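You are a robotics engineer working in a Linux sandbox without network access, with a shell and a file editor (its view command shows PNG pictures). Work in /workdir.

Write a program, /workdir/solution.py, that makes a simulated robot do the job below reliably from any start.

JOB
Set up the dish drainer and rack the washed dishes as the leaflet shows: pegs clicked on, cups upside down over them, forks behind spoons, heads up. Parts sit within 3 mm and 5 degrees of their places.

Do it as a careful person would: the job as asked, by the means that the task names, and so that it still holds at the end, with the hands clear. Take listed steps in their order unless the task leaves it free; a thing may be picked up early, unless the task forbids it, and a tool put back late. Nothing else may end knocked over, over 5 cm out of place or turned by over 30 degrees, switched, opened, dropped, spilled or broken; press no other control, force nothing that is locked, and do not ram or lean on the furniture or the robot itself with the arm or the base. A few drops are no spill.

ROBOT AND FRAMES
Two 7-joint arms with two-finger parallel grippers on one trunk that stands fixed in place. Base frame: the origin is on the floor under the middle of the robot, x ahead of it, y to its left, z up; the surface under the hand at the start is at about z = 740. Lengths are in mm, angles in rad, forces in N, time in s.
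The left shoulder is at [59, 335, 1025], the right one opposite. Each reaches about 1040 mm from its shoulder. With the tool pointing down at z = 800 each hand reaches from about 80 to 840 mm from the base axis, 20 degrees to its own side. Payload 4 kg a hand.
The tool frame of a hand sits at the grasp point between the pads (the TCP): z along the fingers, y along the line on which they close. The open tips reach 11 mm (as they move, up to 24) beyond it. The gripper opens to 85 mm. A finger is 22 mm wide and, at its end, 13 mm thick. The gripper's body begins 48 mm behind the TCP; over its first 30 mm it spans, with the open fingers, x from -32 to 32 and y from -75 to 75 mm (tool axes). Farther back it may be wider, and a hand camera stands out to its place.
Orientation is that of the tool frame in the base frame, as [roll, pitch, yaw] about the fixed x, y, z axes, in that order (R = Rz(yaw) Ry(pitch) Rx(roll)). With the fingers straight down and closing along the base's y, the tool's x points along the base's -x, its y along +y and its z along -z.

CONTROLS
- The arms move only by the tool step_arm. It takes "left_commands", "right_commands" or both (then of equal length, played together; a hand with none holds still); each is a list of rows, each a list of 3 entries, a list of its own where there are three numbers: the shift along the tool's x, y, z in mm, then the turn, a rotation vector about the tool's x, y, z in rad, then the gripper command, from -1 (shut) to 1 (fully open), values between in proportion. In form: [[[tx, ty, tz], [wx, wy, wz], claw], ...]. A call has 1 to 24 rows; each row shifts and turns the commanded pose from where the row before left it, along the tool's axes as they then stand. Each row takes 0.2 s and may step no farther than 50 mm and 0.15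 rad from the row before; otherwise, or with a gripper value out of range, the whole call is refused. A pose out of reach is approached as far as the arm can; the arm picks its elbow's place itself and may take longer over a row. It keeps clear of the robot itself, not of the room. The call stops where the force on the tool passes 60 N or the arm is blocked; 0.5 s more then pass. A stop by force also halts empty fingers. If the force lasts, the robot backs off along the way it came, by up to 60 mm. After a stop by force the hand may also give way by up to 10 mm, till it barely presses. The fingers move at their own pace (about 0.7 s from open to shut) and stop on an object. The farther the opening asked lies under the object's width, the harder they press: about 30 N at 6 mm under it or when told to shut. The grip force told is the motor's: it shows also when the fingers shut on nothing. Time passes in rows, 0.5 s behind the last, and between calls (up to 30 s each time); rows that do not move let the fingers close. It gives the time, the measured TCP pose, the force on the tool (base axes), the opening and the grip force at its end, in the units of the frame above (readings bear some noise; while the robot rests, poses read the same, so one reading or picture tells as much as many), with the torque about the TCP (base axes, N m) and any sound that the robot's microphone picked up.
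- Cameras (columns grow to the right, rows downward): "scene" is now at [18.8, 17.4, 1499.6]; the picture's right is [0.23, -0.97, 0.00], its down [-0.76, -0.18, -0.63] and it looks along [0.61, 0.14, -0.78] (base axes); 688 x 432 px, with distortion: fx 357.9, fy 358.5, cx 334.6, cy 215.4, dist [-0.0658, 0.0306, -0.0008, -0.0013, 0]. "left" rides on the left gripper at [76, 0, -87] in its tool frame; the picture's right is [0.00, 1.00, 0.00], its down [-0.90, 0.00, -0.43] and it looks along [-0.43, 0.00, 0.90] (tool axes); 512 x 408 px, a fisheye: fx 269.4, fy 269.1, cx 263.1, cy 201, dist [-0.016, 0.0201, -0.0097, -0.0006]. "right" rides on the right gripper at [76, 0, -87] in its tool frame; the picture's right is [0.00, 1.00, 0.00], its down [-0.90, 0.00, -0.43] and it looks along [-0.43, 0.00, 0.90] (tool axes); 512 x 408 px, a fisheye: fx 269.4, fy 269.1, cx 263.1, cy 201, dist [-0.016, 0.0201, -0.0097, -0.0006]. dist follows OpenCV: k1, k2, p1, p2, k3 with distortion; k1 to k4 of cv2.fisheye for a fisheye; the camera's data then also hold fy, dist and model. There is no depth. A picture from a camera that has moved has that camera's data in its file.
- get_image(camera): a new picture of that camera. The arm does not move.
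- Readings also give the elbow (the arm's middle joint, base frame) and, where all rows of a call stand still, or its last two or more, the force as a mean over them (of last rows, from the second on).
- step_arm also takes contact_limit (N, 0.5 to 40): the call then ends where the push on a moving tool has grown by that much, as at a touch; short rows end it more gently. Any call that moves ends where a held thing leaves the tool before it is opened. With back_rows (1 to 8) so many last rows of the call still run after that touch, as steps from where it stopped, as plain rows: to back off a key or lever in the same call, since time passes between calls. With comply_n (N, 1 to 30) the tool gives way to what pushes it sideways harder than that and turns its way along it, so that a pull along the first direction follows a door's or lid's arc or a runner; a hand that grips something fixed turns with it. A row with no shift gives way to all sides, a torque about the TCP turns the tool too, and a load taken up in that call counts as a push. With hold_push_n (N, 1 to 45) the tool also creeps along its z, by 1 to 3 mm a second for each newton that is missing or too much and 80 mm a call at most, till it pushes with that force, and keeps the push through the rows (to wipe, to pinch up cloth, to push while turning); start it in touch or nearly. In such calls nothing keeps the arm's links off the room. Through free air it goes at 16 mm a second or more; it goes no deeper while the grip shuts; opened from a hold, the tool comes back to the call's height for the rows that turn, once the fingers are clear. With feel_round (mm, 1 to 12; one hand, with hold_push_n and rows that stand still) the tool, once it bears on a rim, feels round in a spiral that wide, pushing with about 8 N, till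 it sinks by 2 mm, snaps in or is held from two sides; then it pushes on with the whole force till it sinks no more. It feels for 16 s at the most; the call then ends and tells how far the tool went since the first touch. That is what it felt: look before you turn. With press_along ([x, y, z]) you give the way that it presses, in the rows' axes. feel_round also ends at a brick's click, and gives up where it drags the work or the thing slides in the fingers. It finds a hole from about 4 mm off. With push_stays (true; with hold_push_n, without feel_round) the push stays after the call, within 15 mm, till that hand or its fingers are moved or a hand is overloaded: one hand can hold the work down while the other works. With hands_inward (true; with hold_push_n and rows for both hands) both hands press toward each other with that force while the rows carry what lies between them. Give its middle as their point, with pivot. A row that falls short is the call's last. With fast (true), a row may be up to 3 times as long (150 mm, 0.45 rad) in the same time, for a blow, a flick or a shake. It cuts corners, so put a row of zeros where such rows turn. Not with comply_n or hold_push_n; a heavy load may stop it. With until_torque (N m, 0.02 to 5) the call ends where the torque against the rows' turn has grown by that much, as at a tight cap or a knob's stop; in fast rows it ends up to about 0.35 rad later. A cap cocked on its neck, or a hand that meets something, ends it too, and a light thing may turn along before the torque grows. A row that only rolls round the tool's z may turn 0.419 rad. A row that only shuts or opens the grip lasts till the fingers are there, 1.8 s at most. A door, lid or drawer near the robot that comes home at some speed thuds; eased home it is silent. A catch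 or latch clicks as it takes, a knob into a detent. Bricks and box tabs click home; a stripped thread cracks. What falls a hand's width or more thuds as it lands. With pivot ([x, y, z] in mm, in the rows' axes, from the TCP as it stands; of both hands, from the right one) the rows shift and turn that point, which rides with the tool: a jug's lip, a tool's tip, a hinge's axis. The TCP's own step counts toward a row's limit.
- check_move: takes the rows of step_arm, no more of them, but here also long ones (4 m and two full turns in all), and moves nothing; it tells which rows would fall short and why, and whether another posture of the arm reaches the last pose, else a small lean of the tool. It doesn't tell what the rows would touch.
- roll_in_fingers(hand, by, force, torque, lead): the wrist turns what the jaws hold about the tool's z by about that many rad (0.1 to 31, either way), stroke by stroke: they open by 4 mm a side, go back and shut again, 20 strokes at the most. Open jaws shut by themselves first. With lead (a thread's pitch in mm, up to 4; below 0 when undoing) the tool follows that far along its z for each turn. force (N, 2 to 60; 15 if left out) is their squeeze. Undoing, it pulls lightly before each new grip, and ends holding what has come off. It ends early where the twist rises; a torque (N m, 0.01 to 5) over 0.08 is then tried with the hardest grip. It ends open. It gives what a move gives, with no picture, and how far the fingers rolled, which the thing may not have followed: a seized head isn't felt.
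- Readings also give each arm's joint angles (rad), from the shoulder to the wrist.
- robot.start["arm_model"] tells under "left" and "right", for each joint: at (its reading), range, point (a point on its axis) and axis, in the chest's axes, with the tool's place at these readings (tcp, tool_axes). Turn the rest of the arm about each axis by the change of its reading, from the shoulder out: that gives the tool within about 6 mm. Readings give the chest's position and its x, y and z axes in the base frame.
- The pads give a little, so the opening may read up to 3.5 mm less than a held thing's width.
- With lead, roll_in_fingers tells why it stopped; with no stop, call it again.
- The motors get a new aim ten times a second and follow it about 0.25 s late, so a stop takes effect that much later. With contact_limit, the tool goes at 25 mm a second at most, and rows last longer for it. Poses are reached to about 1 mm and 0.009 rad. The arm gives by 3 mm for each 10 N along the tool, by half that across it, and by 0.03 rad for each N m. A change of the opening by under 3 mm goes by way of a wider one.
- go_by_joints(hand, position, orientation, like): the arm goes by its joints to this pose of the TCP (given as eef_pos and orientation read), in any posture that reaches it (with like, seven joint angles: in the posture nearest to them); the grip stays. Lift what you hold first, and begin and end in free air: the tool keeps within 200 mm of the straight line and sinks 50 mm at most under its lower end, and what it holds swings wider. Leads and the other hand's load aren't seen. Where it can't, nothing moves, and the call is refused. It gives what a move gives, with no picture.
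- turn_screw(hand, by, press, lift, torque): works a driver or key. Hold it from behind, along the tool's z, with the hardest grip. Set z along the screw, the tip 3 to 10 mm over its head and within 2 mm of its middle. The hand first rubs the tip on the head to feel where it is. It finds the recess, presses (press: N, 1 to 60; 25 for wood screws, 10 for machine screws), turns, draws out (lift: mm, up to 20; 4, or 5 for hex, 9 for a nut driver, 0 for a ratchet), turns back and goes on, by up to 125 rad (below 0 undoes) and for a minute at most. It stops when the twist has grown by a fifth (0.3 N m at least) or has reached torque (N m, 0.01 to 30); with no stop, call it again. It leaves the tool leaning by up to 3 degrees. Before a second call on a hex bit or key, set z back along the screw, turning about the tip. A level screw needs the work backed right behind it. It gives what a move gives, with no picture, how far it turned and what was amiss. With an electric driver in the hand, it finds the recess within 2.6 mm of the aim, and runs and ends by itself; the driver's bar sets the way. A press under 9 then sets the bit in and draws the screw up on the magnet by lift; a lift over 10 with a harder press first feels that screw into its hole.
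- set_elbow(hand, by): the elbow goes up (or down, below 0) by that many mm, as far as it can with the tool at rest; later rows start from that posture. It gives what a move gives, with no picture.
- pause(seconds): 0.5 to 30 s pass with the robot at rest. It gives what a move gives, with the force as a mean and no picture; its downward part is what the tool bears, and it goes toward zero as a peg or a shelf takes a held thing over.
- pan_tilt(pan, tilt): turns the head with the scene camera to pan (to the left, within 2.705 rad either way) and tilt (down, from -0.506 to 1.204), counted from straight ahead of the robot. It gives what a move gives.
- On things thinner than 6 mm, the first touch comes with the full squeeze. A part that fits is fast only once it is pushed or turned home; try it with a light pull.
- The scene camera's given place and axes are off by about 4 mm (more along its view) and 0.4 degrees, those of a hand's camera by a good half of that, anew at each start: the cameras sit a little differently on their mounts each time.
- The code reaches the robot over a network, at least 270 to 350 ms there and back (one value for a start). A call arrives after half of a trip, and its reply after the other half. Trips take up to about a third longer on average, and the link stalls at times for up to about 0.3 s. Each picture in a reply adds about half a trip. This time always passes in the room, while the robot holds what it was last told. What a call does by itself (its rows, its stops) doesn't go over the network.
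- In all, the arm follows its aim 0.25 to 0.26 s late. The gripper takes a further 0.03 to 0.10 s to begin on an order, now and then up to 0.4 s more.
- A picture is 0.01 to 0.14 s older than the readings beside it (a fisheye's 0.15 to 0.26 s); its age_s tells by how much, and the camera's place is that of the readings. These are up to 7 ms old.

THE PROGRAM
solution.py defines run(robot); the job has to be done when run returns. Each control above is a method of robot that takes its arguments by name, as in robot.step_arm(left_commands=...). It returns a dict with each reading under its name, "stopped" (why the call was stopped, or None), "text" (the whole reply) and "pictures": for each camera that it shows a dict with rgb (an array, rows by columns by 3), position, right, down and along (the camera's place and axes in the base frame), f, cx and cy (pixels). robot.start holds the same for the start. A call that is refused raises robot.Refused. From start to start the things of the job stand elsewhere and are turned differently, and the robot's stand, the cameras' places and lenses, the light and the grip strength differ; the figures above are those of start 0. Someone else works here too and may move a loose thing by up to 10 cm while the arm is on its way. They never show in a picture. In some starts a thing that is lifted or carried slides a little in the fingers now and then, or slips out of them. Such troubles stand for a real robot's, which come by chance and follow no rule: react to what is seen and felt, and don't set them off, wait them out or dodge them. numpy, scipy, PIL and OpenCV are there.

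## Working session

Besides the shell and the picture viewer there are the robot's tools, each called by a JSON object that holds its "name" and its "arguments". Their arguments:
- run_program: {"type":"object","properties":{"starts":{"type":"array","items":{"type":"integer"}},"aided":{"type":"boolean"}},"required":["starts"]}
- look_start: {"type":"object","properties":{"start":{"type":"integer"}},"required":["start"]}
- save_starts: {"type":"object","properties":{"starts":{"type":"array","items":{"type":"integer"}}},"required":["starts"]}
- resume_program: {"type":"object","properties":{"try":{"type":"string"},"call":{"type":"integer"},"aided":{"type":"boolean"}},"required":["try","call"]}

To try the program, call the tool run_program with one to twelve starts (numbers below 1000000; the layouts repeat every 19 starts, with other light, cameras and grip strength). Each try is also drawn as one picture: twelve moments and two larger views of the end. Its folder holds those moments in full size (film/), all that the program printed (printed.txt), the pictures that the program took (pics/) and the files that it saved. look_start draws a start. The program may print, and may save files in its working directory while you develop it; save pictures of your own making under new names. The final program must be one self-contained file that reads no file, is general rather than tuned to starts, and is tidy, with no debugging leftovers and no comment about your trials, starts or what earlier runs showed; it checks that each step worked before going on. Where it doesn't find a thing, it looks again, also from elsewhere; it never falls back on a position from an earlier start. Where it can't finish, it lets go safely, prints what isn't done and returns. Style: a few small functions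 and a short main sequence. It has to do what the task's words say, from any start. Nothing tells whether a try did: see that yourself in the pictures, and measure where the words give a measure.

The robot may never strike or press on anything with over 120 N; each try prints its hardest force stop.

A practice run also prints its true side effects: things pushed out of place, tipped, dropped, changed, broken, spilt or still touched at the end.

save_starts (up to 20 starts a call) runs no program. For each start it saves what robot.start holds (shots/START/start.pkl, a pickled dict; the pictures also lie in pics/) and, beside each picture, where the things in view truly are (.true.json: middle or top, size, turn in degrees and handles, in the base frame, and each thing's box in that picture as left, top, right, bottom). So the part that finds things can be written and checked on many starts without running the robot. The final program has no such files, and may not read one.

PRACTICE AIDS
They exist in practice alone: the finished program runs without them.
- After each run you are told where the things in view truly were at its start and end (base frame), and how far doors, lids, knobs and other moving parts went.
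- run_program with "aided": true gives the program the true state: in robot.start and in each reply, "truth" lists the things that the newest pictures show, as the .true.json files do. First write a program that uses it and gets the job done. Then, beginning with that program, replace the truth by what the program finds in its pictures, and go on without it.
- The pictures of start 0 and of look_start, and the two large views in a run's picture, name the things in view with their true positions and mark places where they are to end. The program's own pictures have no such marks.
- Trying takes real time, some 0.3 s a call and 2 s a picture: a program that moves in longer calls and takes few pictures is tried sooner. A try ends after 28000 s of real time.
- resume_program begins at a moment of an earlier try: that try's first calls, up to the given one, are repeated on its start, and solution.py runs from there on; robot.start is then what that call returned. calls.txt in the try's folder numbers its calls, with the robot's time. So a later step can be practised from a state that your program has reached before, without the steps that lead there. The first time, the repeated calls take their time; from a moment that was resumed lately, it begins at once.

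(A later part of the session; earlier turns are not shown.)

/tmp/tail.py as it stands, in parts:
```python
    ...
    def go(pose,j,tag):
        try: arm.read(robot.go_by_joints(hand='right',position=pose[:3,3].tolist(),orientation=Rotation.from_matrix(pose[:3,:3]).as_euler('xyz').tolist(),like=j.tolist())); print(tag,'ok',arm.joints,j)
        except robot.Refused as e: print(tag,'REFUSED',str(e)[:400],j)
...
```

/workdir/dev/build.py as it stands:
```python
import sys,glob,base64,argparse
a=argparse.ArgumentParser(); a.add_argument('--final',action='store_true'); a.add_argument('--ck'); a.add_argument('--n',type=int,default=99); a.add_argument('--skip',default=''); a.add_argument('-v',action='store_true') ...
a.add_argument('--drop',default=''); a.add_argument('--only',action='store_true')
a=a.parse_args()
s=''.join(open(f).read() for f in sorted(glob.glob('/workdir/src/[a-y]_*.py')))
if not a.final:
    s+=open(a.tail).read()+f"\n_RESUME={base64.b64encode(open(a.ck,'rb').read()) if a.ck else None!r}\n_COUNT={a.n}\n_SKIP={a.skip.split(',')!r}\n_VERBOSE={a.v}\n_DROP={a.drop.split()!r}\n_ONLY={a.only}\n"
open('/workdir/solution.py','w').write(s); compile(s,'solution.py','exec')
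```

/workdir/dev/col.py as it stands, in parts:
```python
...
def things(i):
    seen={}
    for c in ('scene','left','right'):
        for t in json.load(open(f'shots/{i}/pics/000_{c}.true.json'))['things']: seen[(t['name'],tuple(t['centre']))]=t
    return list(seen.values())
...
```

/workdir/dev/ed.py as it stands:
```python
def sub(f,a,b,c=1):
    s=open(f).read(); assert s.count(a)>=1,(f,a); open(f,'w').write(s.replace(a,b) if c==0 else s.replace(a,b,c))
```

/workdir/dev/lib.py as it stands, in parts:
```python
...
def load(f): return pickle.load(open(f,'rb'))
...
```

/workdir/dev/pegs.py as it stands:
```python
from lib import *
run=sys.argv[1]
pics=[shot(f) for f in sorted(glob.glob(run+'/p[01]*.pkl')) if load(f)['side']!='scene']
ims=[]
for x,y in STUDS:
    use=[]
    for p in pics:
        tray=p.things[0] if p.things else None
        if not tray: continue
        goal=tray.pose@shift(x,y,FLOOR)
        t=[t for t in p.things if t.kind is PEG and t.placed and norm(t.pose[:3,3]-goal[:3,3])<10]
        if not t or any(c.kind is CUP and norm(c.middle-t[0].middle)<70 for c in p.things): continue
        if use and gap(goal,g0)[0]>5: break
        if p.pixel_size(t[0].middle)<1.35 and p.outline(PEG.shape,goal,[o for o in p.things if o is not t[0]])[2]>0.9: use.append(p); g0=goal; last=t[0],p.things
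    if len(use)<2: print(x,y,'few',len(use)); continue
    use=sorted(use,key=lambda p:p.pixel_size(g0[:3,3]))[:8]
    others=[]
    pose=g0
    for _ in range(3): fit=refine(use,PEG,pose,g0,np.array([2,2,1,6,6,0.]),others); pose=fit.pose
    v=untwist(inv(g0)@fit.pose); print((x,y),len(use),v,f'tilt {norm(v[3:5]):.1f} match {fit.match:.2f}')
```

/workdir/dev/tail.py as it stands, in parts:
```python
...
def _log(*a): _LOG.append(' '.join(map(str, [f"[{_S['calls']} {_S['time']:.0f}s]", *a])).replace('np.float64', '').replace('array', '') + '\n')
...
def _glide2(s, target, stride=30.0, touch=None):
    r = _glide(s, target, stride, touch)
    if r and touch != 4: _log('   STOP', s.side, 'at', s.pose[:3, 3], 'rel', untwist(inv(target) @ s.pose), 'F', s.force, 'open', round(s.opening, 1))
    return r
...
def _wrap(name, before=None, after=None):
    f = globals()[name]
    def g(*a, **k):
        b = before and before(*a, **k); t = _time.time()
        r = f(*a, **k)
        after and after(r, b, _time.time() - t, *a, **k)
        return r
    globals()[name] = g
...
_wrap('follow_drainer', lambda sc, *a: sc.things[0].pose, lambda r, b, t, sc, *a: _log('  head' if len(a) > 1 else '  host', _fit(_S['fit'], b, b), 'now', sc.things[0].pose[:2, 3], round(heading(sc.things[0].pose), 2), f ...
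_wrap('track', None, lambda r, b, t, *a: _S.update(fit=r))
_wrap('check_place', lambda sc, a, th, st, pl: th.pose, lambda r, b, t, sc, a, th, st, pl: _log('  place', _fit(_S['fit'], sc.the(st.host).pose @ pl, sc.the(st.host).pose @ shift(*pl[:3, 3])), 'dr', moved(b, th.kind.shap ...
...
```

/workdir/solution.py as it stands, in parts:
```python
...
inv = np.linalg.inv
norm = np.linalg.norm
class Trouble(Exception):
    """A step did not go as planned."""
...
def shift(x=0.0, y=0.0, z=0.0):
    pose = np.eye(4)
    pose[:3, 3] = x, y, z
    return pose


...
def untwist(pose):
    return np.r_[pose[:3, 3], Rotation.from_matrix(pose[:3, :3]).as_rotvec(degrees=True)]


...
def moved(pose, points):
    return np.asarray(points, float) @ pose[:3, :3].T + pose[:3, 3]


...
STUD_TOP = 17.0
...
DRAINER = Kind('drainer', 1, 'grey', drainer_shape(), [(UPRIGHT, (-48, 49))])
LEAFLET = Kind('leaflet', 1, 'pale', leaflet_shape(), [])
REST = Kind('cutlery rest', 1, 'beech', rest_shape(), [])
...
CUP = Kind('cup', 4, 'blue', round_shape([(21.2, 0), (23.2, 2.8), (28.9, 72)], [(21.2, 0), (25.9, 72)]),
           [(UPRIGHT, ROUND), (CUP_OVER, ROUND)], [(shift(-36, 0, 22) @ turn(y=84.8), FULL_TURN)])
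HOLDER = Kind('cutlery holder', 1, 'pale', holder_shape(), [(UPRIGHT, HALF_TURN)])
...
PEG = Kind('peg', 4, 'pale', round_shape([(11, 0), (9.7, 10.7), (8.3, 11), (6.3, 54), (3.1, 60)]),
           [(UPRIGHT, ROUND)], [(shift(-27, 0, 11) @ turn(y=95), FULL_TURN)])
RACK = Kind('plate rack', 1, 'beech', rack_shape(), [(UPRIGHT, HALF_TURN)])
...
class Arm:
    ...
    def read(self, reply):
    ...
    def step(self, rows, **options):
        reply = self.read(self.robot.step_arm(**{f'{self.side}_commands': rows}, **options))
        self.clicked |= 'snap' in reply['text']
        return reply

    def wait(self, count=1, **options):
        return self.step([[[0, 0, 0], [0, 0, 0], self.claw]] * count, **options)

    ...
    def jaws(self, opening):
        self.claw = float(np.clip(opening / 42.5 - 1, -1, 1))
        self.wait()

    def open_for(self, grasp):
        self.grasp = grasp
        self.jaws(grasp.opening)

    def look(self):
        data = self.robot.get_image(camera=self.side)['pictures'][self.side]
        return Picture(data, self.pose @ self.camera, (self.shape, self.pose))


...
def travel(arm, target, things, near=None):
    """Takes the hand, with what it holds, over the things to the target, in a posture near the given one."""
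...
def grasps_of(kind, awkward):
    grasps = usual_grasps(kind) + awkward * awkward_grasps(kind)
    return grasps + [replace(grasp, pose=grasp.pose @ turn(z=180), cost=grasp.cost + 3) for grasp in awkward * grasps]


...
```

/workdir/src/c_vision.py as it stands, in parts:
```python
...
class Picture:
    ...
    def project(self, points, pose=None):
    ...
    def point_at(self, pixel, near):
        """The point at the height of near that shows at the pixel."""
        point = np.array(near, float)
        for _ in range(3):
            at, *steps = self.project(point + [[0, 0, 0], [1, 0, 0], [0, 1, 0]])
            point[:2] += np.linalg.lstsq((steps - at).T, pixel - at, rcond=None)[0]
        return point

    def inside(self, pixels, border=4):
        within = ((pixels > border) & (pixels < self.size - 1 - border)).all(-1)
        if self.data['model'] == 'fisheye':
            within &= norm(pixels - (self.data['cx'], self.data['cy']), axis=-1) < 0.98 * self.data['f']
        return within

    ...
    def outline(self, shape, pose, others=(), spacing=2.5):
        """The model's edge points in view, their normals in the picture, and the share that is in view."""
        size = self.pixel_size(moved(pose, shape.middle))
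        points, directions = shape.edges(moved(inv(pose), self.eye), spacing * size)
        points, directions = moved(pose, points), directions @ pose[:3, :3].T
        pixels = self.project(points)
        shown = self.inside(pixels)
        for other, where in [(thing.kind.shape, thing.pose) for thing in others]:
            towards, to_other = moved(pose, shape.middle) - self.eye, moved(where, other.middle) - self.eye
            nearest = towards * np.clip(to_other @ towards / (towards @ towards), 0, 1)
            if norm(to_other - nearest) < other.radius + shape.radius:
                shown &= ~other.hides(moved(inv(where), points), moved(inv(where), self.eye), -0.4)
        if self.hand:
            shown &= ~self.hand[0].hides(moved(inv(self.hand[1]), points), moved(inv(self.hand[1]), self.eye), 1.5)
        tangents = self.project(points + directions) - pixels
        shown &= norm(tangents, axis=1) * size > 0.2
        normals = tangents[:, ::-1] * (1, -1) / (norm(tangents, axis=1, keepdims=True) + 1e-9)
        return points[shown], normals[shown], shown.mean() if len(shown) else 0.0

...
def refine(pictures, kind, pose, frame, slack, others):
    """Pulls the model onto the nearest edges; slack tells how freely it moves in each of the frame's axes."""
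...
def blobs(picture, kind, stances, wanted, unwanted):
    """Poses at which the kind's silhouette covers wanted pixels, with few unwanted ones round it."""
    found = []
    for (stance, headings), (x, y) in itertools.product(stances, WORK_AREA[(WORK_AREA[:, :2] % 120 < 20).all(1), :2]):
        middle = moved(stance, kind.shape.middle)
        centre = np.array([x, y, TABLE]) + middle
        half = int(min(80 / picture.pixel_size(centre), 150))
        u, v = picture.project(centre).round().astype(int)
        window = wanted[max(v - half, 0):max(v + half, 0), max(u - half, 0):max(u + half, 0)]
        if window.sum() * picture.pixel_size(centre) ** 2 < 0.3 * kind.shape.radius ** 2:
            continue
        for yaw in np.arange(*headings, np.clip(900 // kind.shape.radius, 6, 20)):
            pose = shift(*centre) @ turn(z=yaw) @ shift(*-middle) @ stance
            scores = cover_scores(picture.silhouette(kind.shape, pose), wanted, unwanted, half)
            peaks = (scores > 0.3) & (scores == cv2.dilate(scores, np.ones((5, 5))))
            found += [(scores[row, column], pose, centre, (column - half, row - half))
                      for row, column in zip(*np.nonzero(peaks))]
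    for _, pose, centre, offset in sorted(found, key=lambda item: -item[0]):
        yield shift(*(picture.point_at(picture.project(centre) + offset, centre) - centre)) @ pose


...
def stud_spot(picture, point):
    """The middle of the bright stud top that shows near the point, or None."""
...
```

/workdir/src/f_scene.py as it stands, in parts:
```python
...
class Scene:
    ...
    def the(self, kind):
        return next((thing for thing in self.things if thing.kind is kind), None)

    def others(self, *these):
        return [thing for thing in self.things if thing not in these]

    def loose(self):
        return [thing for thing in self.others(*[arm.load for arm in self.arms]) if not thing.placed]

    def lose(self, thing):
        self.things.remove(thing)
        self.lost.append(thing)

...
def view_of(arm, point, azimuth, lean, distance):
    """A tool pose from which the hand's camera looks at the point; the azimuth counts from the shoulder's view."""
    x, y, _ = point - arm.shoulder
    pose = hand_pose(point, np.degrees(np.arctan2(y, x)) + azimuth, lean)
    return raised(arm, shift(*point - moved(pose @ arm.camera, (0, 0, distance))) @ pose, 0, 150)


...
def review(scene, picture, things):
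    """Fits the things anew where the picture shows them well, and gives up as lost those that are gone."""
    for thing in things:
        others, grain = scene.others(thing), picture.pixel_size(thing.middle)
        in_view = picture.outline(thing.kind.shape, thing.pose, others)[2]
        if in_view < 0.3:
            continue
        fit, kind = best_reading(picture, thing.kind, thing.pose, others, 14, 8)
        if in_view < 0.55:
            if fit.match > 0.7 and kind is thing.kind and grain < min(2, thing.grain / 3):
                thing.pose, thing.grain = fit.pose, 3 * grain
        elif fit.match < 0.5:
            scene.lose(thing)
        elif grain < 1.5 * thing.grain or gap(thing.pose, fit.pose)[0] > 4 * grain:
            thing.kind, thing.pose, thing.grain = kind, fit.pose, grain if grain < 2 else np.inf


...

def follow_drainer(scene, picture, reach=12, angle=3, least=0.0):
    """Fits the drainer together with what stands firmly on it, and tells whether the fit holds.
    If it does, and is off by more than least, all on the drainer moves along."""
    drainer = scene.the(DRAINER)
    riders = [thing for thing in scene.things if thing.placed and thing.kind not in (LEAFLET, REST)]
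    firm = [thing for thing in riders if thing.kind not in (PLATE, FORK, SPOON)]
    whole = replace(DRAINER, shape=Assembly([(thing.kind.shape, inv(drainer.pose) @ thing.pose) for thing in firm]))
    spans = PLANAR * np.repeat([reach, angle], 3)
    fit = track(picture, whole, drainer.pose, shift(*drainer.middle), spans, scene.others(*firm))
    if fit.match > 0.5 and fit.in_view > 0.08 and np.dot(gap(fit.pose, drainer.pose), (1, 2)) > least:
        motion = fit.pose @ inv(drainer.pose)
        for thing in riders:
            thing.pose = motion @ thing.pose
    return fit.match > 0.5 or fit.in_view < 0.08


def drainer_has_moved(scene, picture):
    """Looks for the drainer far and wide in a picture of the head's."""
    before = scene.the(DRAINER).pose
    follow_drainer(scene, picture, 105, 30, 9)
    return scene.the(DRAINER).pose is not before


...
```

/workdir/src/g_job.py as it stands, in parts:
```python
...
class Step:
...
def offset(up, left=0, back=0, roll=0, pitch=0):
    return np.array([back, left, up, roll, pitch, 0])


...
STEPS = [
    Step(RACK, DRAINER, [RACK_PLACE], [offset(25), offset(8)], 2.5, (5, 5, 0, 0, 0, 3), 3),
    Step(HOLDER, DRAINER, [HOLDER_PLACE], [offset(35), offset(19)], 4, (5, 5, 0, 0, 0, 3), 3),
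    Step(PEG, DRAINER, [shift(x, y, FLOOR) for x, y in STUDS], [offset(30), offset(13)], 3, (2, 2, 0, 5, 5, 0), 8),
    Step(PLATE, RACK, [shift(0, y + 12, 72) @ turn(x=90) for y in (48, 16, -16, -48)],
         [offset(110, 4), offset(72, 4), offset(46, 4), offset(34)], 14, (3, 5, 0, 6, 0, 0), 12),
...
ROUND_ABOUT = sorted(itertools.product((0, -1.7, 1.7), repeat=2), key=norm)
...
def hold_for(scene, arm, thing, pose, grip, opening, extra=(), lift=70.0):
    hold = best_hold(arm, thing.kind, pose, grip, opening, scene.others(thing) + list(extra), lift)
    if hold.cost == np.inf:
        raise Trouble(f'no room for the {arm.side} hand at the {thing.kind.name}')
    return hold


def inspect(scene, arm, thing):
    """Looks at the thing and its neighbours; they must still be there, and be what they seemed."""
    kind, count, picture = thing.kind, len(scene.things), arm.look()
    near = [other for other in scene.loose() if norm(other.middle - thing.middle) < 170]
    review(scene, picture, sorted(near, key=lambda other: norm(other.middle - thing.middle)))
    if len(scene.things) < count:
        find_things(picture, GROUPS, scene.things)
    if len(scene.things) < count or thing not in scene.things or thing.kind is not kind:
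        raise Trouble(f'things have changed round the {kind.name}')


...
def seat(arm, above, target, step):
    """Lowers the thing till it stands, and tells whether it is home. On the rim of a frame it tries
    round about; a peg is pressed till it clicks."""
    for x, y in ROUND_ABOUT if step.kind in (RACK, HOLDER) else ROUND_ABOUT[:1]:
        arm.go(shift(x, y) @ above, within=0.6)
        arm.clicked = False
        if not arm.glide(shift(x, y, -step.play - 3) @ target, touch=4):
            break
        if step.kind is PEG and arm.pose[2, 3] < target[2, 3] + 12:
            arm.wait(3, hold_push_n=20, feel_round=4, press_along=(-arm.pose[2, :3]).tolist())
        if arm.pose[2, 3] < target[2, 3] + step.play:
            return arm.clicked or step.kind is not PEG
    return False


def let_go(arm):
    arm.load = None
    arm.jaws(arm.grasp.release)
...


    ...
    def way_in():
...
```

View /workdir/out/a.png

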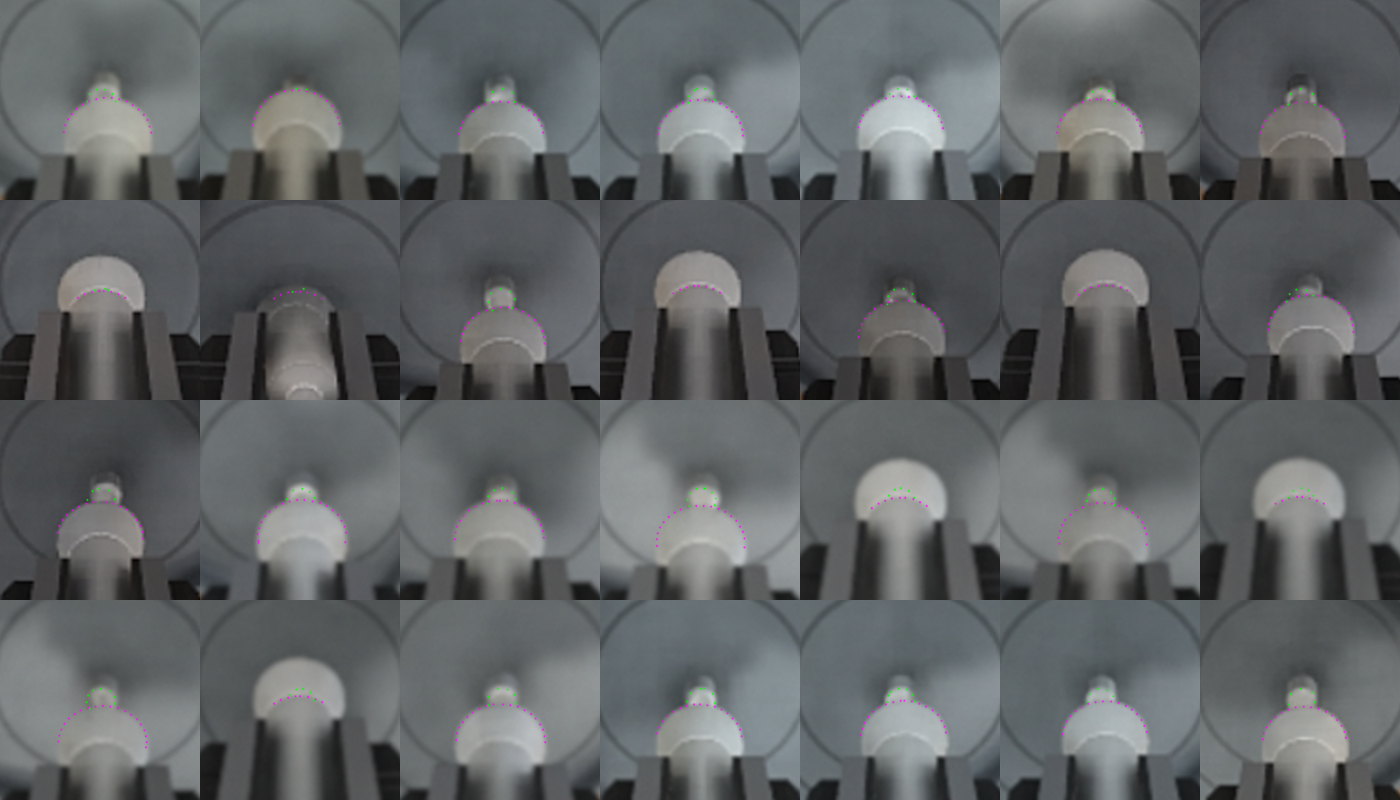

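```bash
cd /workdir && cat > /tmp/e.py <<'E'
import sys; sys.path.insert(0,'dev')
from ed import sub
# glossy cup
sub('src/c_vision.py','''        points, directions = moved(pose, points), directions @ pose[:3, :3].T
        pixels = self.project(points)
        shown = self.inside(pixels)
''','''        if shape is CUP.shape and pose[2, 2] > 0.9:  # its lower wall mirrors the table and has no edge
            points, directions = points[points[:, 2] > 40], directions[points[:, 2] > 40]
        points, directions = moved(pose, points), directions @ pose[:3, :3].T
        pixels = self.project(points)
        shown = self.inside(pixels)
''')
sub('src/f_scene.py','''        elif fit.match < 0.5:
            scene.lose(thing)
''','''        elif fit.match < (0.5 if in_view > 0.8 and not thing.fallen else 0.35):
            scene.lose(thing)
''')
sub('src/g_job.py','''    near = [other for other in scene.loose() if norm(other.middle - thing.middle) < 170]
''','''    near = [other for other in scene.loose() if other is thing or norm(other.middle - thing.middle) < 170 and not other.fallen]
''')
sub('src/f_scene.py','''def follow_drainer(scene''','''def move_drainer(scene, motion):
    for thing in scene.riders():
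        thing.pose = motion @ thing.pose


def follow_drainer(scene''')
sub('src/f_scene.py','''    riders = [thing for thing in scene.things if thing.placed and thing.kind not in (LEAFLET, REST)]
    firm = [thing for thing in riders if''','''    firm = [thing for thing in scene.riders() if''')
sub('src/f_scene.py','''        motion = fit.pose @ inv(drainer.pose)
        for thing in riders:
            thing.pose = motion @ thing.pose
''','''        move_drainer(scene, fit.pose @ inv(drainer.pose))
''')
sub('src/f_scene.py','''    def lose(self''','''    def riders(self):
        """The drainer and all that has its place on it."""
        return [thing for thing in self.things if thing.placed and thing.kind not in (LEAFLET, REST)]

    def lose(self''')
sub('src/f_scene.py','''def drainer_has_moved(''','''def follow_stud(scene, picture, place):
    """Corrects the drainer's pose by the stud at the place, if that shows."""
    top = moved(scene.the(DRAINER).pose, (*place[:2, 3], STUD_TOP))
    pixel = stud_spot(picture, top)
    if pixel is not None:
        move_drainer(scene, shift(*picture.point_at(pixel, top) - top))


def drainer_has_moved(''')
sub('src/g_job.py','[offset(30), offset(13)], 3,','[offset(65), offset(13)], 3,')
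sub('src/g_job.py','''            continue
        path, hold = way_in()
        travel(arm, path[0], scene.things, hold.joints)
        seated''','''            continue
        if step.kind is PEG:
            follow_stud(scene, picture, place)
        path, hold = way_in()
        travel(arm, path[0], scene.things, hold.joints)
        seated''')
sub('src/g_job.py','''On the rim of a frame it tries
    round about; a peg is pressed till it clicks."""
    for x, y in ROUND_ABOUT if step.kind in (RACK, HOLDER) else ROUND_ABOUT[:1]:''','''On the rim of a frame or stud
    it tries round about; a peg is pressed till it clicks."""
    for x, y in ROUND_ABOUT if step.kind in (RACK, HOLDER, PEG) else ROUND_ABOUT[:1]:''')
sub('src/g_job.py','''target[2, 3] + 12:
            arm.wait(3, hold_push_n=20, feel_round=4, press_along''','''target[2, 3] + 7:
            arm.wait(6, hold_push_n=20, press_along''')
sub('dev/tail.py','''        n = 0
''','''        n = 0
        if 'experiment' in globals(): experiment(sc)
''')
sub('dev/tail.py','''    if r and touch != 4: _log(''','''    if r and (touch != 4 or s.load and s.load.kind is PEG): _log('   touch' if touch == 4 else ''')
sub('dev/tail.py',"""_wrap('track', None""","""_wrap('follow_stud', lambda sc, *a: sc.things[0].pose, lambda r, b, t, sc, *a: _log('  stud', (sc.things[0].pose - b)[:2, 3]))
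_wrap('track', None""")
sub('dev/build.py',"a=a.parse_args()","a.add_argument('--exp'); a=a.parse_args()")
sub('dev/build.py',"open('/workdir/solution.py'","if a.exp: s+=open(a.exp).read()\nopen('/workdir/solution.py'")
E
python /tmp/e.py; cat > dev/x1.py <<'E'
def measure(sc, arm, peg, goal):
    pics = []
    for az in (0, 70, -70):
        travel(arm, view_of(arm, peg.middle, az, 40, 230), sc.things); pics.append(arm.look())
    pose = goal
    for _ in range(3): fit = refine(pics, PEG, pose, goal, np.array([2, 2, 1, 6, 6, 0.]), sc.others(peg)); pose = fit.pose
    _log('!! PEG', untwist(inv(goal) @ pose), round(fit.match, 2))
def experiment(sc):
    arm = sc.arms[0]; peg = next(t for t in sc.things if t.kind is PEG and t.placed); goal = sc.the(DRAINER).pose @ STEPS[2].places[0]
    measure(sc, arm, peg, goal)
    grasp = grasps_of(PEG, False)[0]
    for pull in (False, True):
        hold = hold_for(sc, arm, peg, goal, grasp.pose, grasp.opening); arm.open_for(grasp)
        travel(arm, hold.pose @ shift(z=-60), sc.things, hold.joints); arm.go(hold.pose, within=1); arm.jaws(0); arm.wait(3)
        _log('!! grip', arm.opening, arm.force, arm.pose[:3, 3] - hold.pose[:3, 3])
        if pull:
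            for i in range(8):
                r = arm.step([[[0, 0, -1], [0, 0, 0], -1]] * 1 + [[[0, 0, 0], [0, 0, 0], -1]] * 2); _log('!! pull', arm.force, arm.pose[:3, 3] - hold.pose[:3, 3], arm.opening)
            arm.look()
        else:
            let_go(arm); measure(sc, arm, peg, goal)
    raise Trouble('end')
E
python dev/build.py --ck runs/024_start1/ck0126.pkl --exp dev/x1.py
```

```text
(no output)
```

{"name": "resume_program", "arguments": {"try": "024_start1", "call": 126}}

```text
start 1: the program ran to its end; ended at 356 s after 1 calls; force stops 0; side effects: none; picture: runs/025_start1/film.png
truly, at the start (base frame, mm): dish drainer middle [594.0, 82.0, 752.0], turned -89.0 degrees; plate rack middle [360.0, 201.0, 778.0], turned -87.0 degrees; small plate middle [408.0, 380.0, 752.0], turned -170.0 degrees; small plate middle [382.0, 575.0, 752.0], turned 15.0 degrees; small plate middle [576.0, 341.0, 752.0], turned -87.0 degrees; small plate middle [616.0, 519.0, 752.0], turned 82.0 degrees; juice cup middle [541.0, -147.0, 776.0], turned -150.0 degrees; juice cup middle [560.0, -245.0, 776.0], turned -106.0 degrees; juice cup middle [539.0, -358.0, 776.0], turned -91.0 degrees; juice cup middle [705.0, -335.0, 776.0], turned -58.0 degrees; cutlery holder middle [668.0, -186.0, 779.0], turned 87.0 degrees; fork middle [374.0, -168.0, 758.0], turned 102.0 degrees; fork middle [399.0, -291.0, 758.0], turned 102.0 degrees; fork middle [408.0, -332.0, 758.0], turned 102.0 degrees; spoon middle [382.0, -209.0, 758.0], turned 102.0 degrees; spoon middle [391.0, -250.0, 758.0], turned 102.0 degrees
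truly, at the end (base frame, mm): dish drainer middle [594.0, 82.0, 752.0], turned -89.0 degrees; plate rack middle [641.0, 157.0, 786.0], turned 91.0 degrees; small plate middle [408.0, 380.0, 752.0], turned -170.0 degrees; small plate middle [382.0, 575.0, 752.0], turned 15.0 degrees; small plate middle [576.0, 341.0, 752.0], turned -87.0 degrees; small plate middle [616.0, 519.0, 752.0], turned 82.0 degrees; juice cup middle [541.0, -147.0, 776.0], turned -150.0 degrees; juice cup middle [560.0, -245.0, 776.0], turned -106.0 degrees; juice cup middle [539.0, -358.0, 776.0], turned -91.0 degrees; juice cup middle [705.0, -335.0, 776.0], turned -58.0 degrees; cutlery holder middle [644.0, -3.0, 787.0], turned 91.0 degrees; fork middle [374.0, -168.0, 758.0], turned 102.0 degrees; fork middle [399.0, -291.0, 758.0], turned 102.0 degrees; fork middle [408.0, -332.0, 758.0], turned 102.0 degrees; spoon middle [382.0, -209.0, 758.0], turned 102.0 degrees; spoon middle [391.0, -250.0, 758.0], turned 102.0 degrees
[127 0s] Traceback (most recent call last):
  File "solution.py", line 1876, in run
    if 'experiment' in globals(): experiment(sc)
                                  ~~~~~~~~~~^^^^
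  File "solution.py", line 1913, in experiment
    measure(sc, arm, peg, goal)
    ~~~~~~~^^^^^^^^^^^^^^^^^^^^
  File "solution.py", line 1907, in measure
    travel(arm, view_of(arm, peg.middle, az, 40, 230), sc.things); pics.append(arm.look())
    ~~~~~~^^^^^^^^^^^^^^^^^^^^^^^^^^^^^^^^^^^^^^^^^^^^^^^^^^^^^^^
  File "solution.py", line 1025, in travel
    raise Trouble(f"out of the {arm.side} arm's reach")
<run_path>.Trouble: out of the left arm's reach
```

```bash
cd /workdir && python - <<'E'
import sys; sys.path.insert(0,'dev')
from ed import sub
sub('dev/x1.py','''    for az in (0, 70, -70):
        travel(arm, view_of(arm, peg.middle, az, 40, 230), sc.things); pics.append(arm.look())''','''    for az, lean in ((0, 10), (70, 15), (-70, 15), (30, 40), (-30, 40)):
        with contextlib.suppress(Trouble):
            if len(pics) < 3: travel(arm, view_of(arm, peg.middle, az, lean, 230), sc.things); pics.append(arm.look())''')
E
python dev/build.py --ck runs/024_start1/ck0126.pkl --exp dev/x1.py
```

```text
(no output)
```

{"name": "resume_program", "arguments": {"try": "024_start1", "call": 126}}

```text
start 1: the program ran to its end; ended at 441 s after 37 calls; force stops 0; side effects: dr peg2 is still touched; picture: runs/026_start1/film.png
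truly, at the start (base frame, mm): dish drainer middle [594.0, 82.0, 752.0], turned -89.0 degrees; plate rack middle [360.0, 201.0, 778.0], turned -87.0 degrees; small plate middle [408.0, 380.0, 752.0], turned -170.0 degrees; small plate middle [382.0, 575.0, 752.0], turned 15.0 degrees; small plate middle [576.0, 341.0, 752.0], turned -87.0 degrees; small plate middle [616.0, 519.0, 752.0], turned 82.0 degrees; juice cup middle [541.0, -147.0, 776.0], turned -150.0 degrees; juice cup middle [560.0, -245.0, 776.0], turned -106.0 degrees; juice cup middle [539.0, -358.0, 776.0], turned -91.0 degrees; juice cup middle [705.0, -335.0, 776.0], turned -58.0 degrees; cutlery holder middle [668.0, -186.0, 779.0], turned 87.0 degrees; fork middle [374.0, -168.0, 758.0], turned 102.0 degrees; fork middle [399.0, -291.0, 758.0], turned 102.0 degrees; fork middle [408.0, -332.0, 758.0], turned 102.0 degrees; spoon middle [382.0, -209.0, 758.0], turned 102.0 degrees; spoon middle [391.0, -250.0, 758.0], turned 102.0 degrees
truly, at the end (base frame, mm): dish drainer middle [594.0, 81.0, 755.0], turned -89.0 degrees; plate rack middle [641.0, 156.0, 790.0], turned 91.0 degrees; small plate middle [408.0, 380.0, 752.0], turned -170.0 degrees; small plate middle [382.0, 575.0, 752.0], turned 15.0 degrees; small plate middle [576.0, 341.0, 752.0], turned -87.0 degrees; small plate middle [616.0, 519.0, 752.0], turned 82.0 degrees; juice cup middle [541.0, -147.0, 776.0], turned -150.0 degrees; juice cup middle [560.0, -245.0, 776.0], turned -106.0 degrees; juice cup middle [539.0, -358.0, 776.0], turned -91.0 degrees; juice cup middle [705.0, -335.0, 776.0], turned -58.0 degrees; cutlery holder middle [644.0, -3.0, 788.0], turned 91.0 degrees; fork middle [374.0, -168.0, 758.0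], turned 102.0 degrees; fork middle [399.0, -291.0, 758.0], turned 102.0 degrees; fork middle [408.0, -332.0, 758.0], turned 102.0 degrees; spoon middle [382.0, -209.0, 758.0], turned 102.0 degrees; spoon middle [391.0, -250.0, 758.0], turned 102.0 degrees
 !! grip 14.6 [ 0.6 -0.5  1. ] [0.1 0.1 0. ]
[148 418s] !! PEG [ 0.1 -1.   0.4  0.3 -0.4 -0. ] 0.72
[154 428s] !! grip 14.3 [2.  0.5 0.5] [-0.4  0.2  0.1]
[155 430s] !! pull [ 2.   0.2 -0.6] [-0.4  0.2  0.1] 14.3
[156 431s] !! pull [ 0.6 -0.6 -2.6] [-0.3  0.2  0.1] 14.3
[157 433s] !! pull [ 0.9 -1.1 -6.5] [-0.5  0.1  0.2] 14.3
[158 434s] !! pull [ 0.1  0.3 -5.2] [-0.1  0.   1.4] 14.3
[159 436s] !! pull [ 0.6  0.1 -6.7] [-0.1  0.   2.4] 14.3
[160 437s] !! pull [ 0.3  0.1 -6. ] [-0.   0.   4.1] 14.3
[161 438s] !! pull [ 1.2 -2.1 -5.3] [-0.8 -0.1  5.3] 14.3
[162 440s] !! pull [ 0.2 -0.4 -5.6] [-0.6 -0.1  5.6] 14.3
[163 440s] Traceback (most recent call last):
  File "solution.py", line 1876, in run
    if 'experiment' in globals(): experiment(sc)
                                  ~~~~~~~~~~^^^^
  File "solution.py", line 1926, in experiment
    raise Trouble('end')
<run_path>.Trouble: end
```

```bash
cd /workdir && head -20 runs/026_start1/log.txt | cut -c1-200
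```

```text
[133 380s] !! PEG [-0.1 -1.   0.3  0.2  0.6  0. ] 0.69
[139 391s] !! grip 14.6 [ 0.6 -0.5  1. ] [0.1 0.1 0. ]
[148 418s] !! PEG [ 0.1 -1.   0.4  0.3 -0.4 -0. ] 0.72
[154 428s] !! grip 14.3 [2.  0.5 0.5] [-0.4  0.2  0.1]
[155 430s] !! pull [ 2.   0.2 -0.6] [-0.4  0.2  0.1] 14.3
[156 431s] !! pull [ 0.6 -0.6 -2.6] [-0.3  0.2  0.1] 14.3
[157 433s] !! pull [ 0.9 -1.1 -6.5] [-0.5  0.1  0.2] 14.3
[158 434s] !! pull [ 0.1  0.3 -5.2] [-0.1  0.   1.4] 14.3
[159 436s] !! pull [ 0.6  0.1 -6.7] [-0.1  0.   2.4] 14.3
[160 437s] !! pull [ 0.3  0.1 -6. ] [-0.   0.   4.1] 14.3
[161 438s] !! pull [ 1.2 -2.1 -5.3] [-0.8 -0.1  5.3] 14.3
[162 440s] !! pull [ 0.2 -0.4 -5.6] [-0.6 -0.1  5.6] 14.3
[163 440s] Traceback (most recent call last):
  File "solution.py", line 1876, in run
    if 'experiment' in globals(): experiment(sc)
                                  ~~~~~~~~~~^^^^
  File "solution.py", line 1926, in experiment
    raise Trouble('end')
<run_path>.Trouble: end
```

```bash
cd /workdir
python dev/build.py
```

```text
(no output)
```

{"name": "run_program", "arguments": {"starts": [1,0]}}

```text
start 1: the program ran to its end; ended at 1193 s after 455 calls; force stops 0; side effects: none; picture: runs/027_start1/film.png
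truly, at the start (base frame, mm): dish drainer middle [594.0, 82.0, 752.0], turned -89.0 degrees; plate rack middle [360.0, 201.0, 778.0], turned -87.0 degrees; small plate middle [408.0, 380.0, 752.0], turned -170.0 degrees; small plate middle [382.0, 575.0, 752.0], turned 15.0 degrees; small plate middle [576.0, 341.0, 752.0], turned -87.0 degrees; small plate middle [616.0, 519.0, 752.0], turned 82.0 degrees; juice cup middle [541.0, -147.0, 776.0], turned -150.0 degrees; juice cup middle [560.0, -245.0, 776.0], turned -106.0 degrees; juice cup middle [539.0, -358.0, 776.0], turned -91.0 degrees; juice cup middle [705.0, -335.0, 776.0], turned -58.0 degrees; cutlery holder middle [668.0, -186.0, 779.0], turned 87.0 degrees; fork middle [374.0, -168.0, 758.0], turned 102.0 degrees; fork middle [399.0, -291.0, 758.0], turned 102.0 degrees; fork middle [408.0, -332.0, 758.0], turned 102.0 degrees; spoon middle [382.0, -209.0, 758.0], turned 102.0 degrees; spoon middle [391.0, -250.0, 758.0], turned 102.0 degrees
truly, at the end (base frame, mm): dish drainer middle [594.0, 81.0, 752.0], turned -89.0 degrees; plate rack middle [641.0, 156.0, 786.0], turned 91.0 degrees; small plate middle [408.0, 380.0, 752.0], turned -170.0 degrees; small plate middle [382.0, 575.0, 752.0], turned 15.0 degrees; small plate middle [576.0, 341.0, 752.0], turned -87.0 degrees; small plate middle [616.0, 519.0, 752.0], turned 82.0 degrees; juice cup middle [541.0, -147.0, 776.0], turned -150.0 degrees; juice cup middle [560.0, -245.0, 776.0], turned -106.0 degrees; juice cup middle [539.0, -358.0, 776.0], turned -91.0 degrees; juice cup middle [705.0, -335.0, 776.0], turned -58.0 degrees; cutlery holder middle [644.0, -4.0, 787.0], turned 91.0 degrees; fork middle [374.0, -168.0, 758.0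], turned 102.0 degrees; fork middle [399.0, -291.0, 758.0], turned 102.0 degrees; fork middle [408.0, -332.0, 758.0], turned 102.0 degrees; spoon middle [382.0, -209.0, 758.0], turned 102.0 degrees; spoon middle [391.0, -250.0, 758.0], turned 102.0 degrees
64. -184.  749.] -> ('peg@[ 664. -184.  748.]', 'up', [-1.0, 0.0, -0.09]) 6s
[430 1123s]    STOP left at [425.6  99.7 938.2] rel [  1.2  -1.2 -14.4  -0.2   0.2  -0. ] F [ 0.1  0.7 -0.1] open 31.8
[430 1123s] !! Trying again: the fingers met something on their way to the peg. fit ((0.93), (0.32))
[455 1193s] FALLEN peg near [ 663. -183.  748.] -> ('peg@[ 663. -183.  748.]', 'up', [-1.0, 0.0, -0.09]) 8s
[455 1193s] Traceback (most recent call last):
  File "solution.py", line 1890, in run
    if n < _COUNT and step.kind.name not in _SKIP and not _ONLY: fill(sc, step, place); n += 1
                                                                 ~~~~^^^^^^^^^^^^^^^^^
  File "solution.py", line 1821, in g
    r = f(*a, **k)
  File "solution.py", line 1741, in fill
    raise Trouble(f'a {step.kind.name} could not be put in its place')
<run_path>.Trouble: a peg could not be put in its place

start 0: the program ran to its end; ended at 1717 s after 728 calls; force stops 0; side effects: none; picture: runs/027_start0/film.png
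truly, at the start (base frame, mm): dish drainer middle [737.0, 195.0, 752.0], turned -90.0 degrees; plate rack middle [544.0, 286.0, 778.0], turned -75.0 degrees; small plate middle [543.0, 449.0, 752.0], turned -88.0 degrees; small plate middle [561.0, 647.0, 752.0], turned 21.0 degrees; small plate middle [722.0, 445.0, 752.0], turned -90.0 degrees; small plate middle [850.0, 643.0, 752.0], turned 45.0 degrees; juice cup middle [714.0, -70.0, 776.0], turned -116.0 degrees; juice cup middle [684.0, -173.0, 776.0], turned -93.0 degrees; juice cup middle [672.0, -304.0, 776.0], turned -102.0 degrees; juice cup middle [772.0, -247.0, 776.0], turned -79.0 degrees; cutlery holder middle [830.0, -114.0, 779.0], turned 60.0 degrees; fork middle [557.0, -58.0, 758.0], turned 85.0 degrees; fork middle [547.0, -183.0, 758.0], turned 85.0 degrees; fork middle [543.0, -225.0, 758.0], turned 85.0 degrees; spoon middle [554.0, -100.0, 758.0], turned 85.0 degrees; spoon middle [550.0, -141.0, 758.0], turned 85.0 degrees
truly, at the end (base frame, mm): dish drainer middle [737.0, 194.0, 752.0], turned -90.0 degrees; plate rack middle [786.0, 269.0, 786.0], turned -90.0 degrees; small plate middle [787.0, 318.0, 820.0], turned 176.0 degrees; small plate middle [786.0, 254.0, 820.0], turned -177.0 degrees; small plate middle [786.0, 222.0, 820.0], turned -179.0 degrees; small plate middle [787.0, 286.0, 820.0], turned -4.0 degrees; juice cup middle [672.0, 315.0, 784.0], turned 100.0 degrees; juice cup middle [671.0, 76.0, 784.0], turned 27.0 degrees; juice cup middle [671.0, 235.0, 784.0], turned 99.0 degrees; juice cup middle [671.0, 156.0, 784.0], turned -64.0 degrees; cutlery holder middle [784.0, 108.0, 787.0], turned 90.0 degrees; fork middle [798.0, 74.0, 829.0], turned 89.0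 degrees; fork middle [797.0, 142.0, 829.0], turned 90.0 degrees; spoon middle [769.0, 74.0, 830.0], turned 89.0 degrees; spoon middle [779.0, 141.0, 829.0], turned 90.0 degrees; spoon middle [779.0, 108.0, 829.0], turned 90.0 degrees
[73 221s] !! Trying again: things have changed round the plate rack. fit ((0.62), (0.88))
[86 270s] FALLEN plate rack near [790. 270. 786.] -> ('plate rack@[787. 269. 790.]', 'up', [0.1, -0.0, 1.0]) 14s
[184 465s]    STOP left at [670.1 234.  860.3] rel [-1.3  0.8  0.5 -0.1  0.2 -0.2] F [-1.1  0.4 -0.4] open 0.0
[184 465s] !! Trying again: the left hand was stopped on its way. fit ((0.9), (0.3))
[196 502s] FALLEN peg near [670. 234. 843.] -> ('peg@[672. 236. 787.]', 'up', [-0.03, 0.0, 1.0]) 10s
[725 1717s] FINISHED
```

```bash
cd /workdir; cat > dev/lg.sh <<'E'
#!/bin/bash
# lg.sh RUN_startN lo hi [pattern-to-drop]
awk -v lo=$2 -v hi=$3 '{n=substr($1,2)+0} n>=lo && n<=hi' runs/$1/log.txt | grep -v "${4:-  head\|checkpoint}" | sed 's/step_arm {.*}//; s/-0\. /0 /g; s/  */ /g' | cut -c1-170
E
chmod +x dev/lg.sh; dev/lg.sh 027_start1 96 330 '  head\|checkpoint\|review'
```

```text
[99 276s] host [ 0. 0.1 0. 0 0. 0. ] match 0.81 view 0.33 now [594.1 81.4] 1.34 2s
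[99 276s] place [ 0.1 -0.6 0. 0. 0. 0.1] match 0.90 view 0.97 dr [-0.2 -0.1 0.1]
[99 276s] PLAN peg@[421. 55. 770.] left grasp 0 cost 0.7 None 5s
[111 310s] closed 14.1 of 14.5 slide [-0.1 0. 0.1 0. -0.1 0 ] F [ 0.1 -0.1 0. ]
[113 312s] load [ 0.1 0. 0.1 0 0.1 0. ] match 0.95 view 0.29 open 14.1
[117 319s] load [ 0. 0. 0. 0 0. 0.] match 0.63 view 0.29 open 14.1
[117 319s] host [ 0.4 1.1 0. 0. 0 -0.1] match 0.80 view 0.45 now [594.5 82.5] 1.21 2s
[117 319s] stud [-0.7 -0.9]
[121 329s] touch left at [524.9 200.3 800.7] rel [ -0.3 0.2 -11.4 0.1 0 -0.1] F [ 0.7 -0.8 -3. ] open 14.1
[122 331s] ~ ['heard: snap'] (([ 0.7, -0.1, -1.1]), ([-4.7, 1.8, 19. ]))
[122 331s] seat True calls 3 to [ 0.7 -0.2 -1. ] 0.3deg F [-4.7 1.8 19. ]
[128 339s] host [ 0.1 0.1 0. 0. 0 0 ] match 0.62 view 0.41 now [593.8 81.7] 1.21 2s
[131 354s] host [ 0. 0 0. 0. 0 -0.] match 0.79 view 0.88 now [593.9 81.7] 1.21 1s
[131 354s] place [ 1.7 -0.2 0. 1. -0.4 0. ] match 0.86 view 0.87 dr [-0.8 0.5 -1. ]
[131 354s] PLAN peg@[339. 88. 770.] left grasp 0 cost 0.8 None 8s
[143 381s] closed 14.9 of 14.5 slide [0 0. -0.3 0 0.3 0. ] F [-0.1 -1.1 -0.4]
[145 382s] load [ 0.1 0. 0.1 0 0. 0. ] match 0.87 view 0.31 open 14.9
[149 389s] load [ -2.1 0.1 0.5 0. -10.6 0 ] match 0.76 view 0.21 open 14.9
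[149 389s] host [ 0.1 0 0. 0. 0 0 ] match 0.74 view 0.61 now [594. 81.6] 1.2 2s
[153 401s] load [ 2.8 0. -1.5 0 10.2 0 ] match 0.93 view 0.30 open 14.9
[153 401s] host [0 0 0. 0. 0 -0.] match 0.72 view 0.71 now [594. 81.6] 1.2 2s
[155 406s] load [0 0. 0 0 0 0.] match 0.55 view 0.31 open 14.9
[155 406s] host [ 0. -0.1 0. 0. 0. 0. ] match 0.72 view 0.52 now [594. 81.5] 1.21 2s
[155 406s] stud [-0.1 -0.5]
[159 417s] touch left at [525.9 119.4 800.2] rel [ -0.2 0.1 -12. 0. -0.1 -0.1] F [ 0.3 -1.1 -2.7] open 14.9
[160 419s] ~ ['heard: snap'] (([ 1.5, 0 , 0.7]), ([-5.3, 2.7, 19.7]))
[160 419s] seat True calls 3 to [ 1.5 -0.1 0.8] 0.2deg F [-5.3 2.7 19.7]
[166 427s] host [0.1 0.1 0. 0. 0. 0. ] match 0.63 view 0.45 now [593.9 81.1] 1.22 2s
[170 439s] host [ 0.1 0. 0. 0 0. 0. ] match 0.74 view 0.95 now [594. 81.2] 1.22 1s
[170 439s] place [ 1.8 -0.2 0. 1.9 2.2 0 ] match 0.78 view 1.00 dr [-1.5 0.9 0.8]
[170 439s] PLAN peg@[449. -28. 770.] left grasp 0 cost 1.1 None 6s
[181 466s] closed 14.7 of 14.5 slide [ 0.1 0. 0.1 0. -0.5 0 ] F [ 0.2 -0.1 -0.3]
[183 468s] load [0 0. 0 0 0 -0.] match 0.88 view 0.30 open 14.7
[187 474s] load [0 0. 0 0 0 -0.] match 0.52 view 0.30 open 14.7
[187 474s] host [0 0. 0. 0. 0. 0.] match 0.67 view 0.58 now [594. 81.2] 1.23 2s
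[187 474s] stud [-0.4 -0.2]
[191 485s] touch left at [528.5 39.3 800.2] rel [ 0.2 0.3 -11. 0 0. 0. ] F [-0.1 -1.1 -3.3] open 14.6
[192 487s] ~ ['heard: snap'] (([ 0.4, -0.3, 0 ]), ([-5.1, 5. , 20.4]))
[192 487s] seat True calls 3 to [ 0.5 -0.4 0.1] 0.3deg F [-5.1 5. 20.4]
[198 495s] host [ 0.1 0 0. 0 0. 0. ] match 0.57 view 0.51 now [593.7 81. ] 1.24 3s
[198 495s] place [ 0. -0.1 0 1.5 0.4 0 ] match 0.54 view 1.00 dr [0.2 0.5 0.1]
[198 495s] PLAN peg@[340. -47. 770.] right grasp 0 cost 1.1 None 4s
[209 528s] closed 14.9 of 14.5 slide [-0.1 0. 0.3 0 -0.1 0. ] F [ 0.1 -0.7 -0.2]
[211 530s] load [0 0. 0 0 0. -0.] match 0.86 view 0.31 open 14.9
[215 537s] load [ -1.6 0.1 -0.6 0. -10.5 0 ] match 0.91 view 0.21 open 14.9
[215 537s] host [ 0.5 0.2 0. 0 0. 0.3] match 0.80 view 0.36 now [594.1 81.2] 1.53 2s
[217 542s] load [ 0. 0. 0. 0. 0. -0.] match 0.86 view 0.21 open 14.9
[217 542s] host [-0.1 0. 0. 0 0. 0 ] match 0.78 view 0.44 now [594. 81.2] 1.52 3s
[217 542s] stud [0. 0.]
[223 556s] touch right at [531.9 -39.3 806. ] rel [ 2.7 0. -16.7 -0.1 0.2 0.1] F [-0.1 0. 0.5] open 14.9
[225 558s] touch right at [532.3 -40.4 805.5] rel [ 3.3 0.1 -16.1 -0.2 -0.1 -0.2] F [-0.2 0.4 1. ] open 14.9
[227 561s] touch right at [532.5 -37.3 805.3] rel [ 3.1 0.4 -15.9 0.1 0. 0.1] F [-0.3 -0.1 0. ] open 14.9
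[231 566s] touch right at [531. -38.5 804.9] rel [ 3.6 0.3 -15.5 -0.3 0. -0.4] F [-0.4 -0.1 0.7] open 14.9
[235 571s] touch right at [533.6 -38.8 804.3] rel [ 2.8 -0.2 -15. -0.1 0.1 0.1] F [0. 0.6 0.2] open 14.9
[238 575s] touch right at [532. -40.1 803. ] rel [ 3.8 1.2 -13.5 0.4 0.1 0.1] F [2. 1.1 0.3] open 14.4
[241 579s] touch right at [530.9 -37.7 802.6] rel [ 2.3 0.7 -13.3 -0.6 0.1 0. ] F [ 2.1 0.6 -1. ] open 14.4
[244 582s] touch right at [533.9 -40.5 805. ] rel [ 3.1 0. -15.6 -0.1 -0.2 0 ] F [-0.1 -0.5 0.6] open 14.4
[247 586s] touch right at [533.9 -35.8 802.3] rel [ 3.7 -0.6 -12.8 -0.3 0.1 0. ] F [1.7 1.2 0. ] open 14.4
[247 586s] seat False calls 28 to [1.8 3.1 7.2] 0.4deg F [1.7 1.2 0. ]
[251 593s] !! Trying again: the peg does not sit in the fingers as it should. fit ((0.27), (0.26))
[251 593s] CLEAR [(None, 26.2, ([ 199.7, 560.4, 1080.5])), ('peg', 14.4, ([532.5, -39.6, 860.4]))]
[258 604s] load [ 0.7 0 -7.4 0. 0 0. ] match 0.64 view 0.19 open 14.4
[260 607s] load [0 0 0 0. 0 0.] match 0.37 view 0.19 open 14.4
[261 609s] touch right at [ 667.7 -182. 789.2] rel [ 4.5 -0.9 -29.2 0.1 0 -0.2] F [ 0.1 -0.1 -0.1] open 14.4
[273 648s] FALLEN peg near [ 666. -184. 780.] -> ('peg@[ 687. -166. 748.]', 'up', [-1.0, 0.0, -0.09]) 10s
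[273 648s] survey 23 36s
[273 648s] PLAN peg@[ 687. -166. 748.] right grasp 6 cost 10.7 stop 0 19s
[283 690s] closed 14.6 of 14.5 slide [-0.1 0. -0.4 0. 0.1 0 ] F [-0.3 0.1 -0.5]
[285 692s] load [ 0. 0. 0 0 0 0.] match 0.88 view 0.32 open 14.6
[289 698s] load [ 0. 0. 0 0 0 0.] match 0.90 view 0.32 open 14.6
[294 712s] STOP left at [424.4 98. 941.3] rel [ 0.1 1.3 -14. -0.2 0. -0.1] F [1.2 1.4 0.1] open 32.0
[294 712s] !! Trying again: the fingers met something on their way to the peg. fit ((0.9), (0.32))
[294 712s] CLEAR [(None, 32.0, ([424.4, 98. , 941.3])), ('peg', 14.6, ([429.1, 67.3, 957.8]))]
[304 737s] load [ 0.1 0. 0 0 0 0. ] match 0.92 view 0.32 open 14.6
[306 740s] load [ 0. 0. 0 0 0 0.] match 0.91 view 0.32 open 14.6
[307 743s] touch right at [ 662.8 -182.8 766.4] rel [ -0.4 1. -19.6 0.3 -0.4 -0.2] F [-1.1 1. 1.8] open 14.6
[319 782s] FALLEN peg near [ 665. -183. 748.] -> ('peg@[ 665. -184. 748.]', 'up', [-1.0, 0.0, -0.09]) 8s
[319 782s] survey 23 426s
[319 782s] PLAN peg@[ 665. -184. 748.] right grasp 6 cost 11.7 stop 0 20s
[328 832s] closed 15.0 of 14.5 slide [ 0.5 0. -0.4 0. -0.1 0 ] F [-1.4 0.1 -0.3]
[330 833s] load [0 0.1 -0.7 0 0.2 0. ] match 0.80 view 0.33 open 15.0
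```

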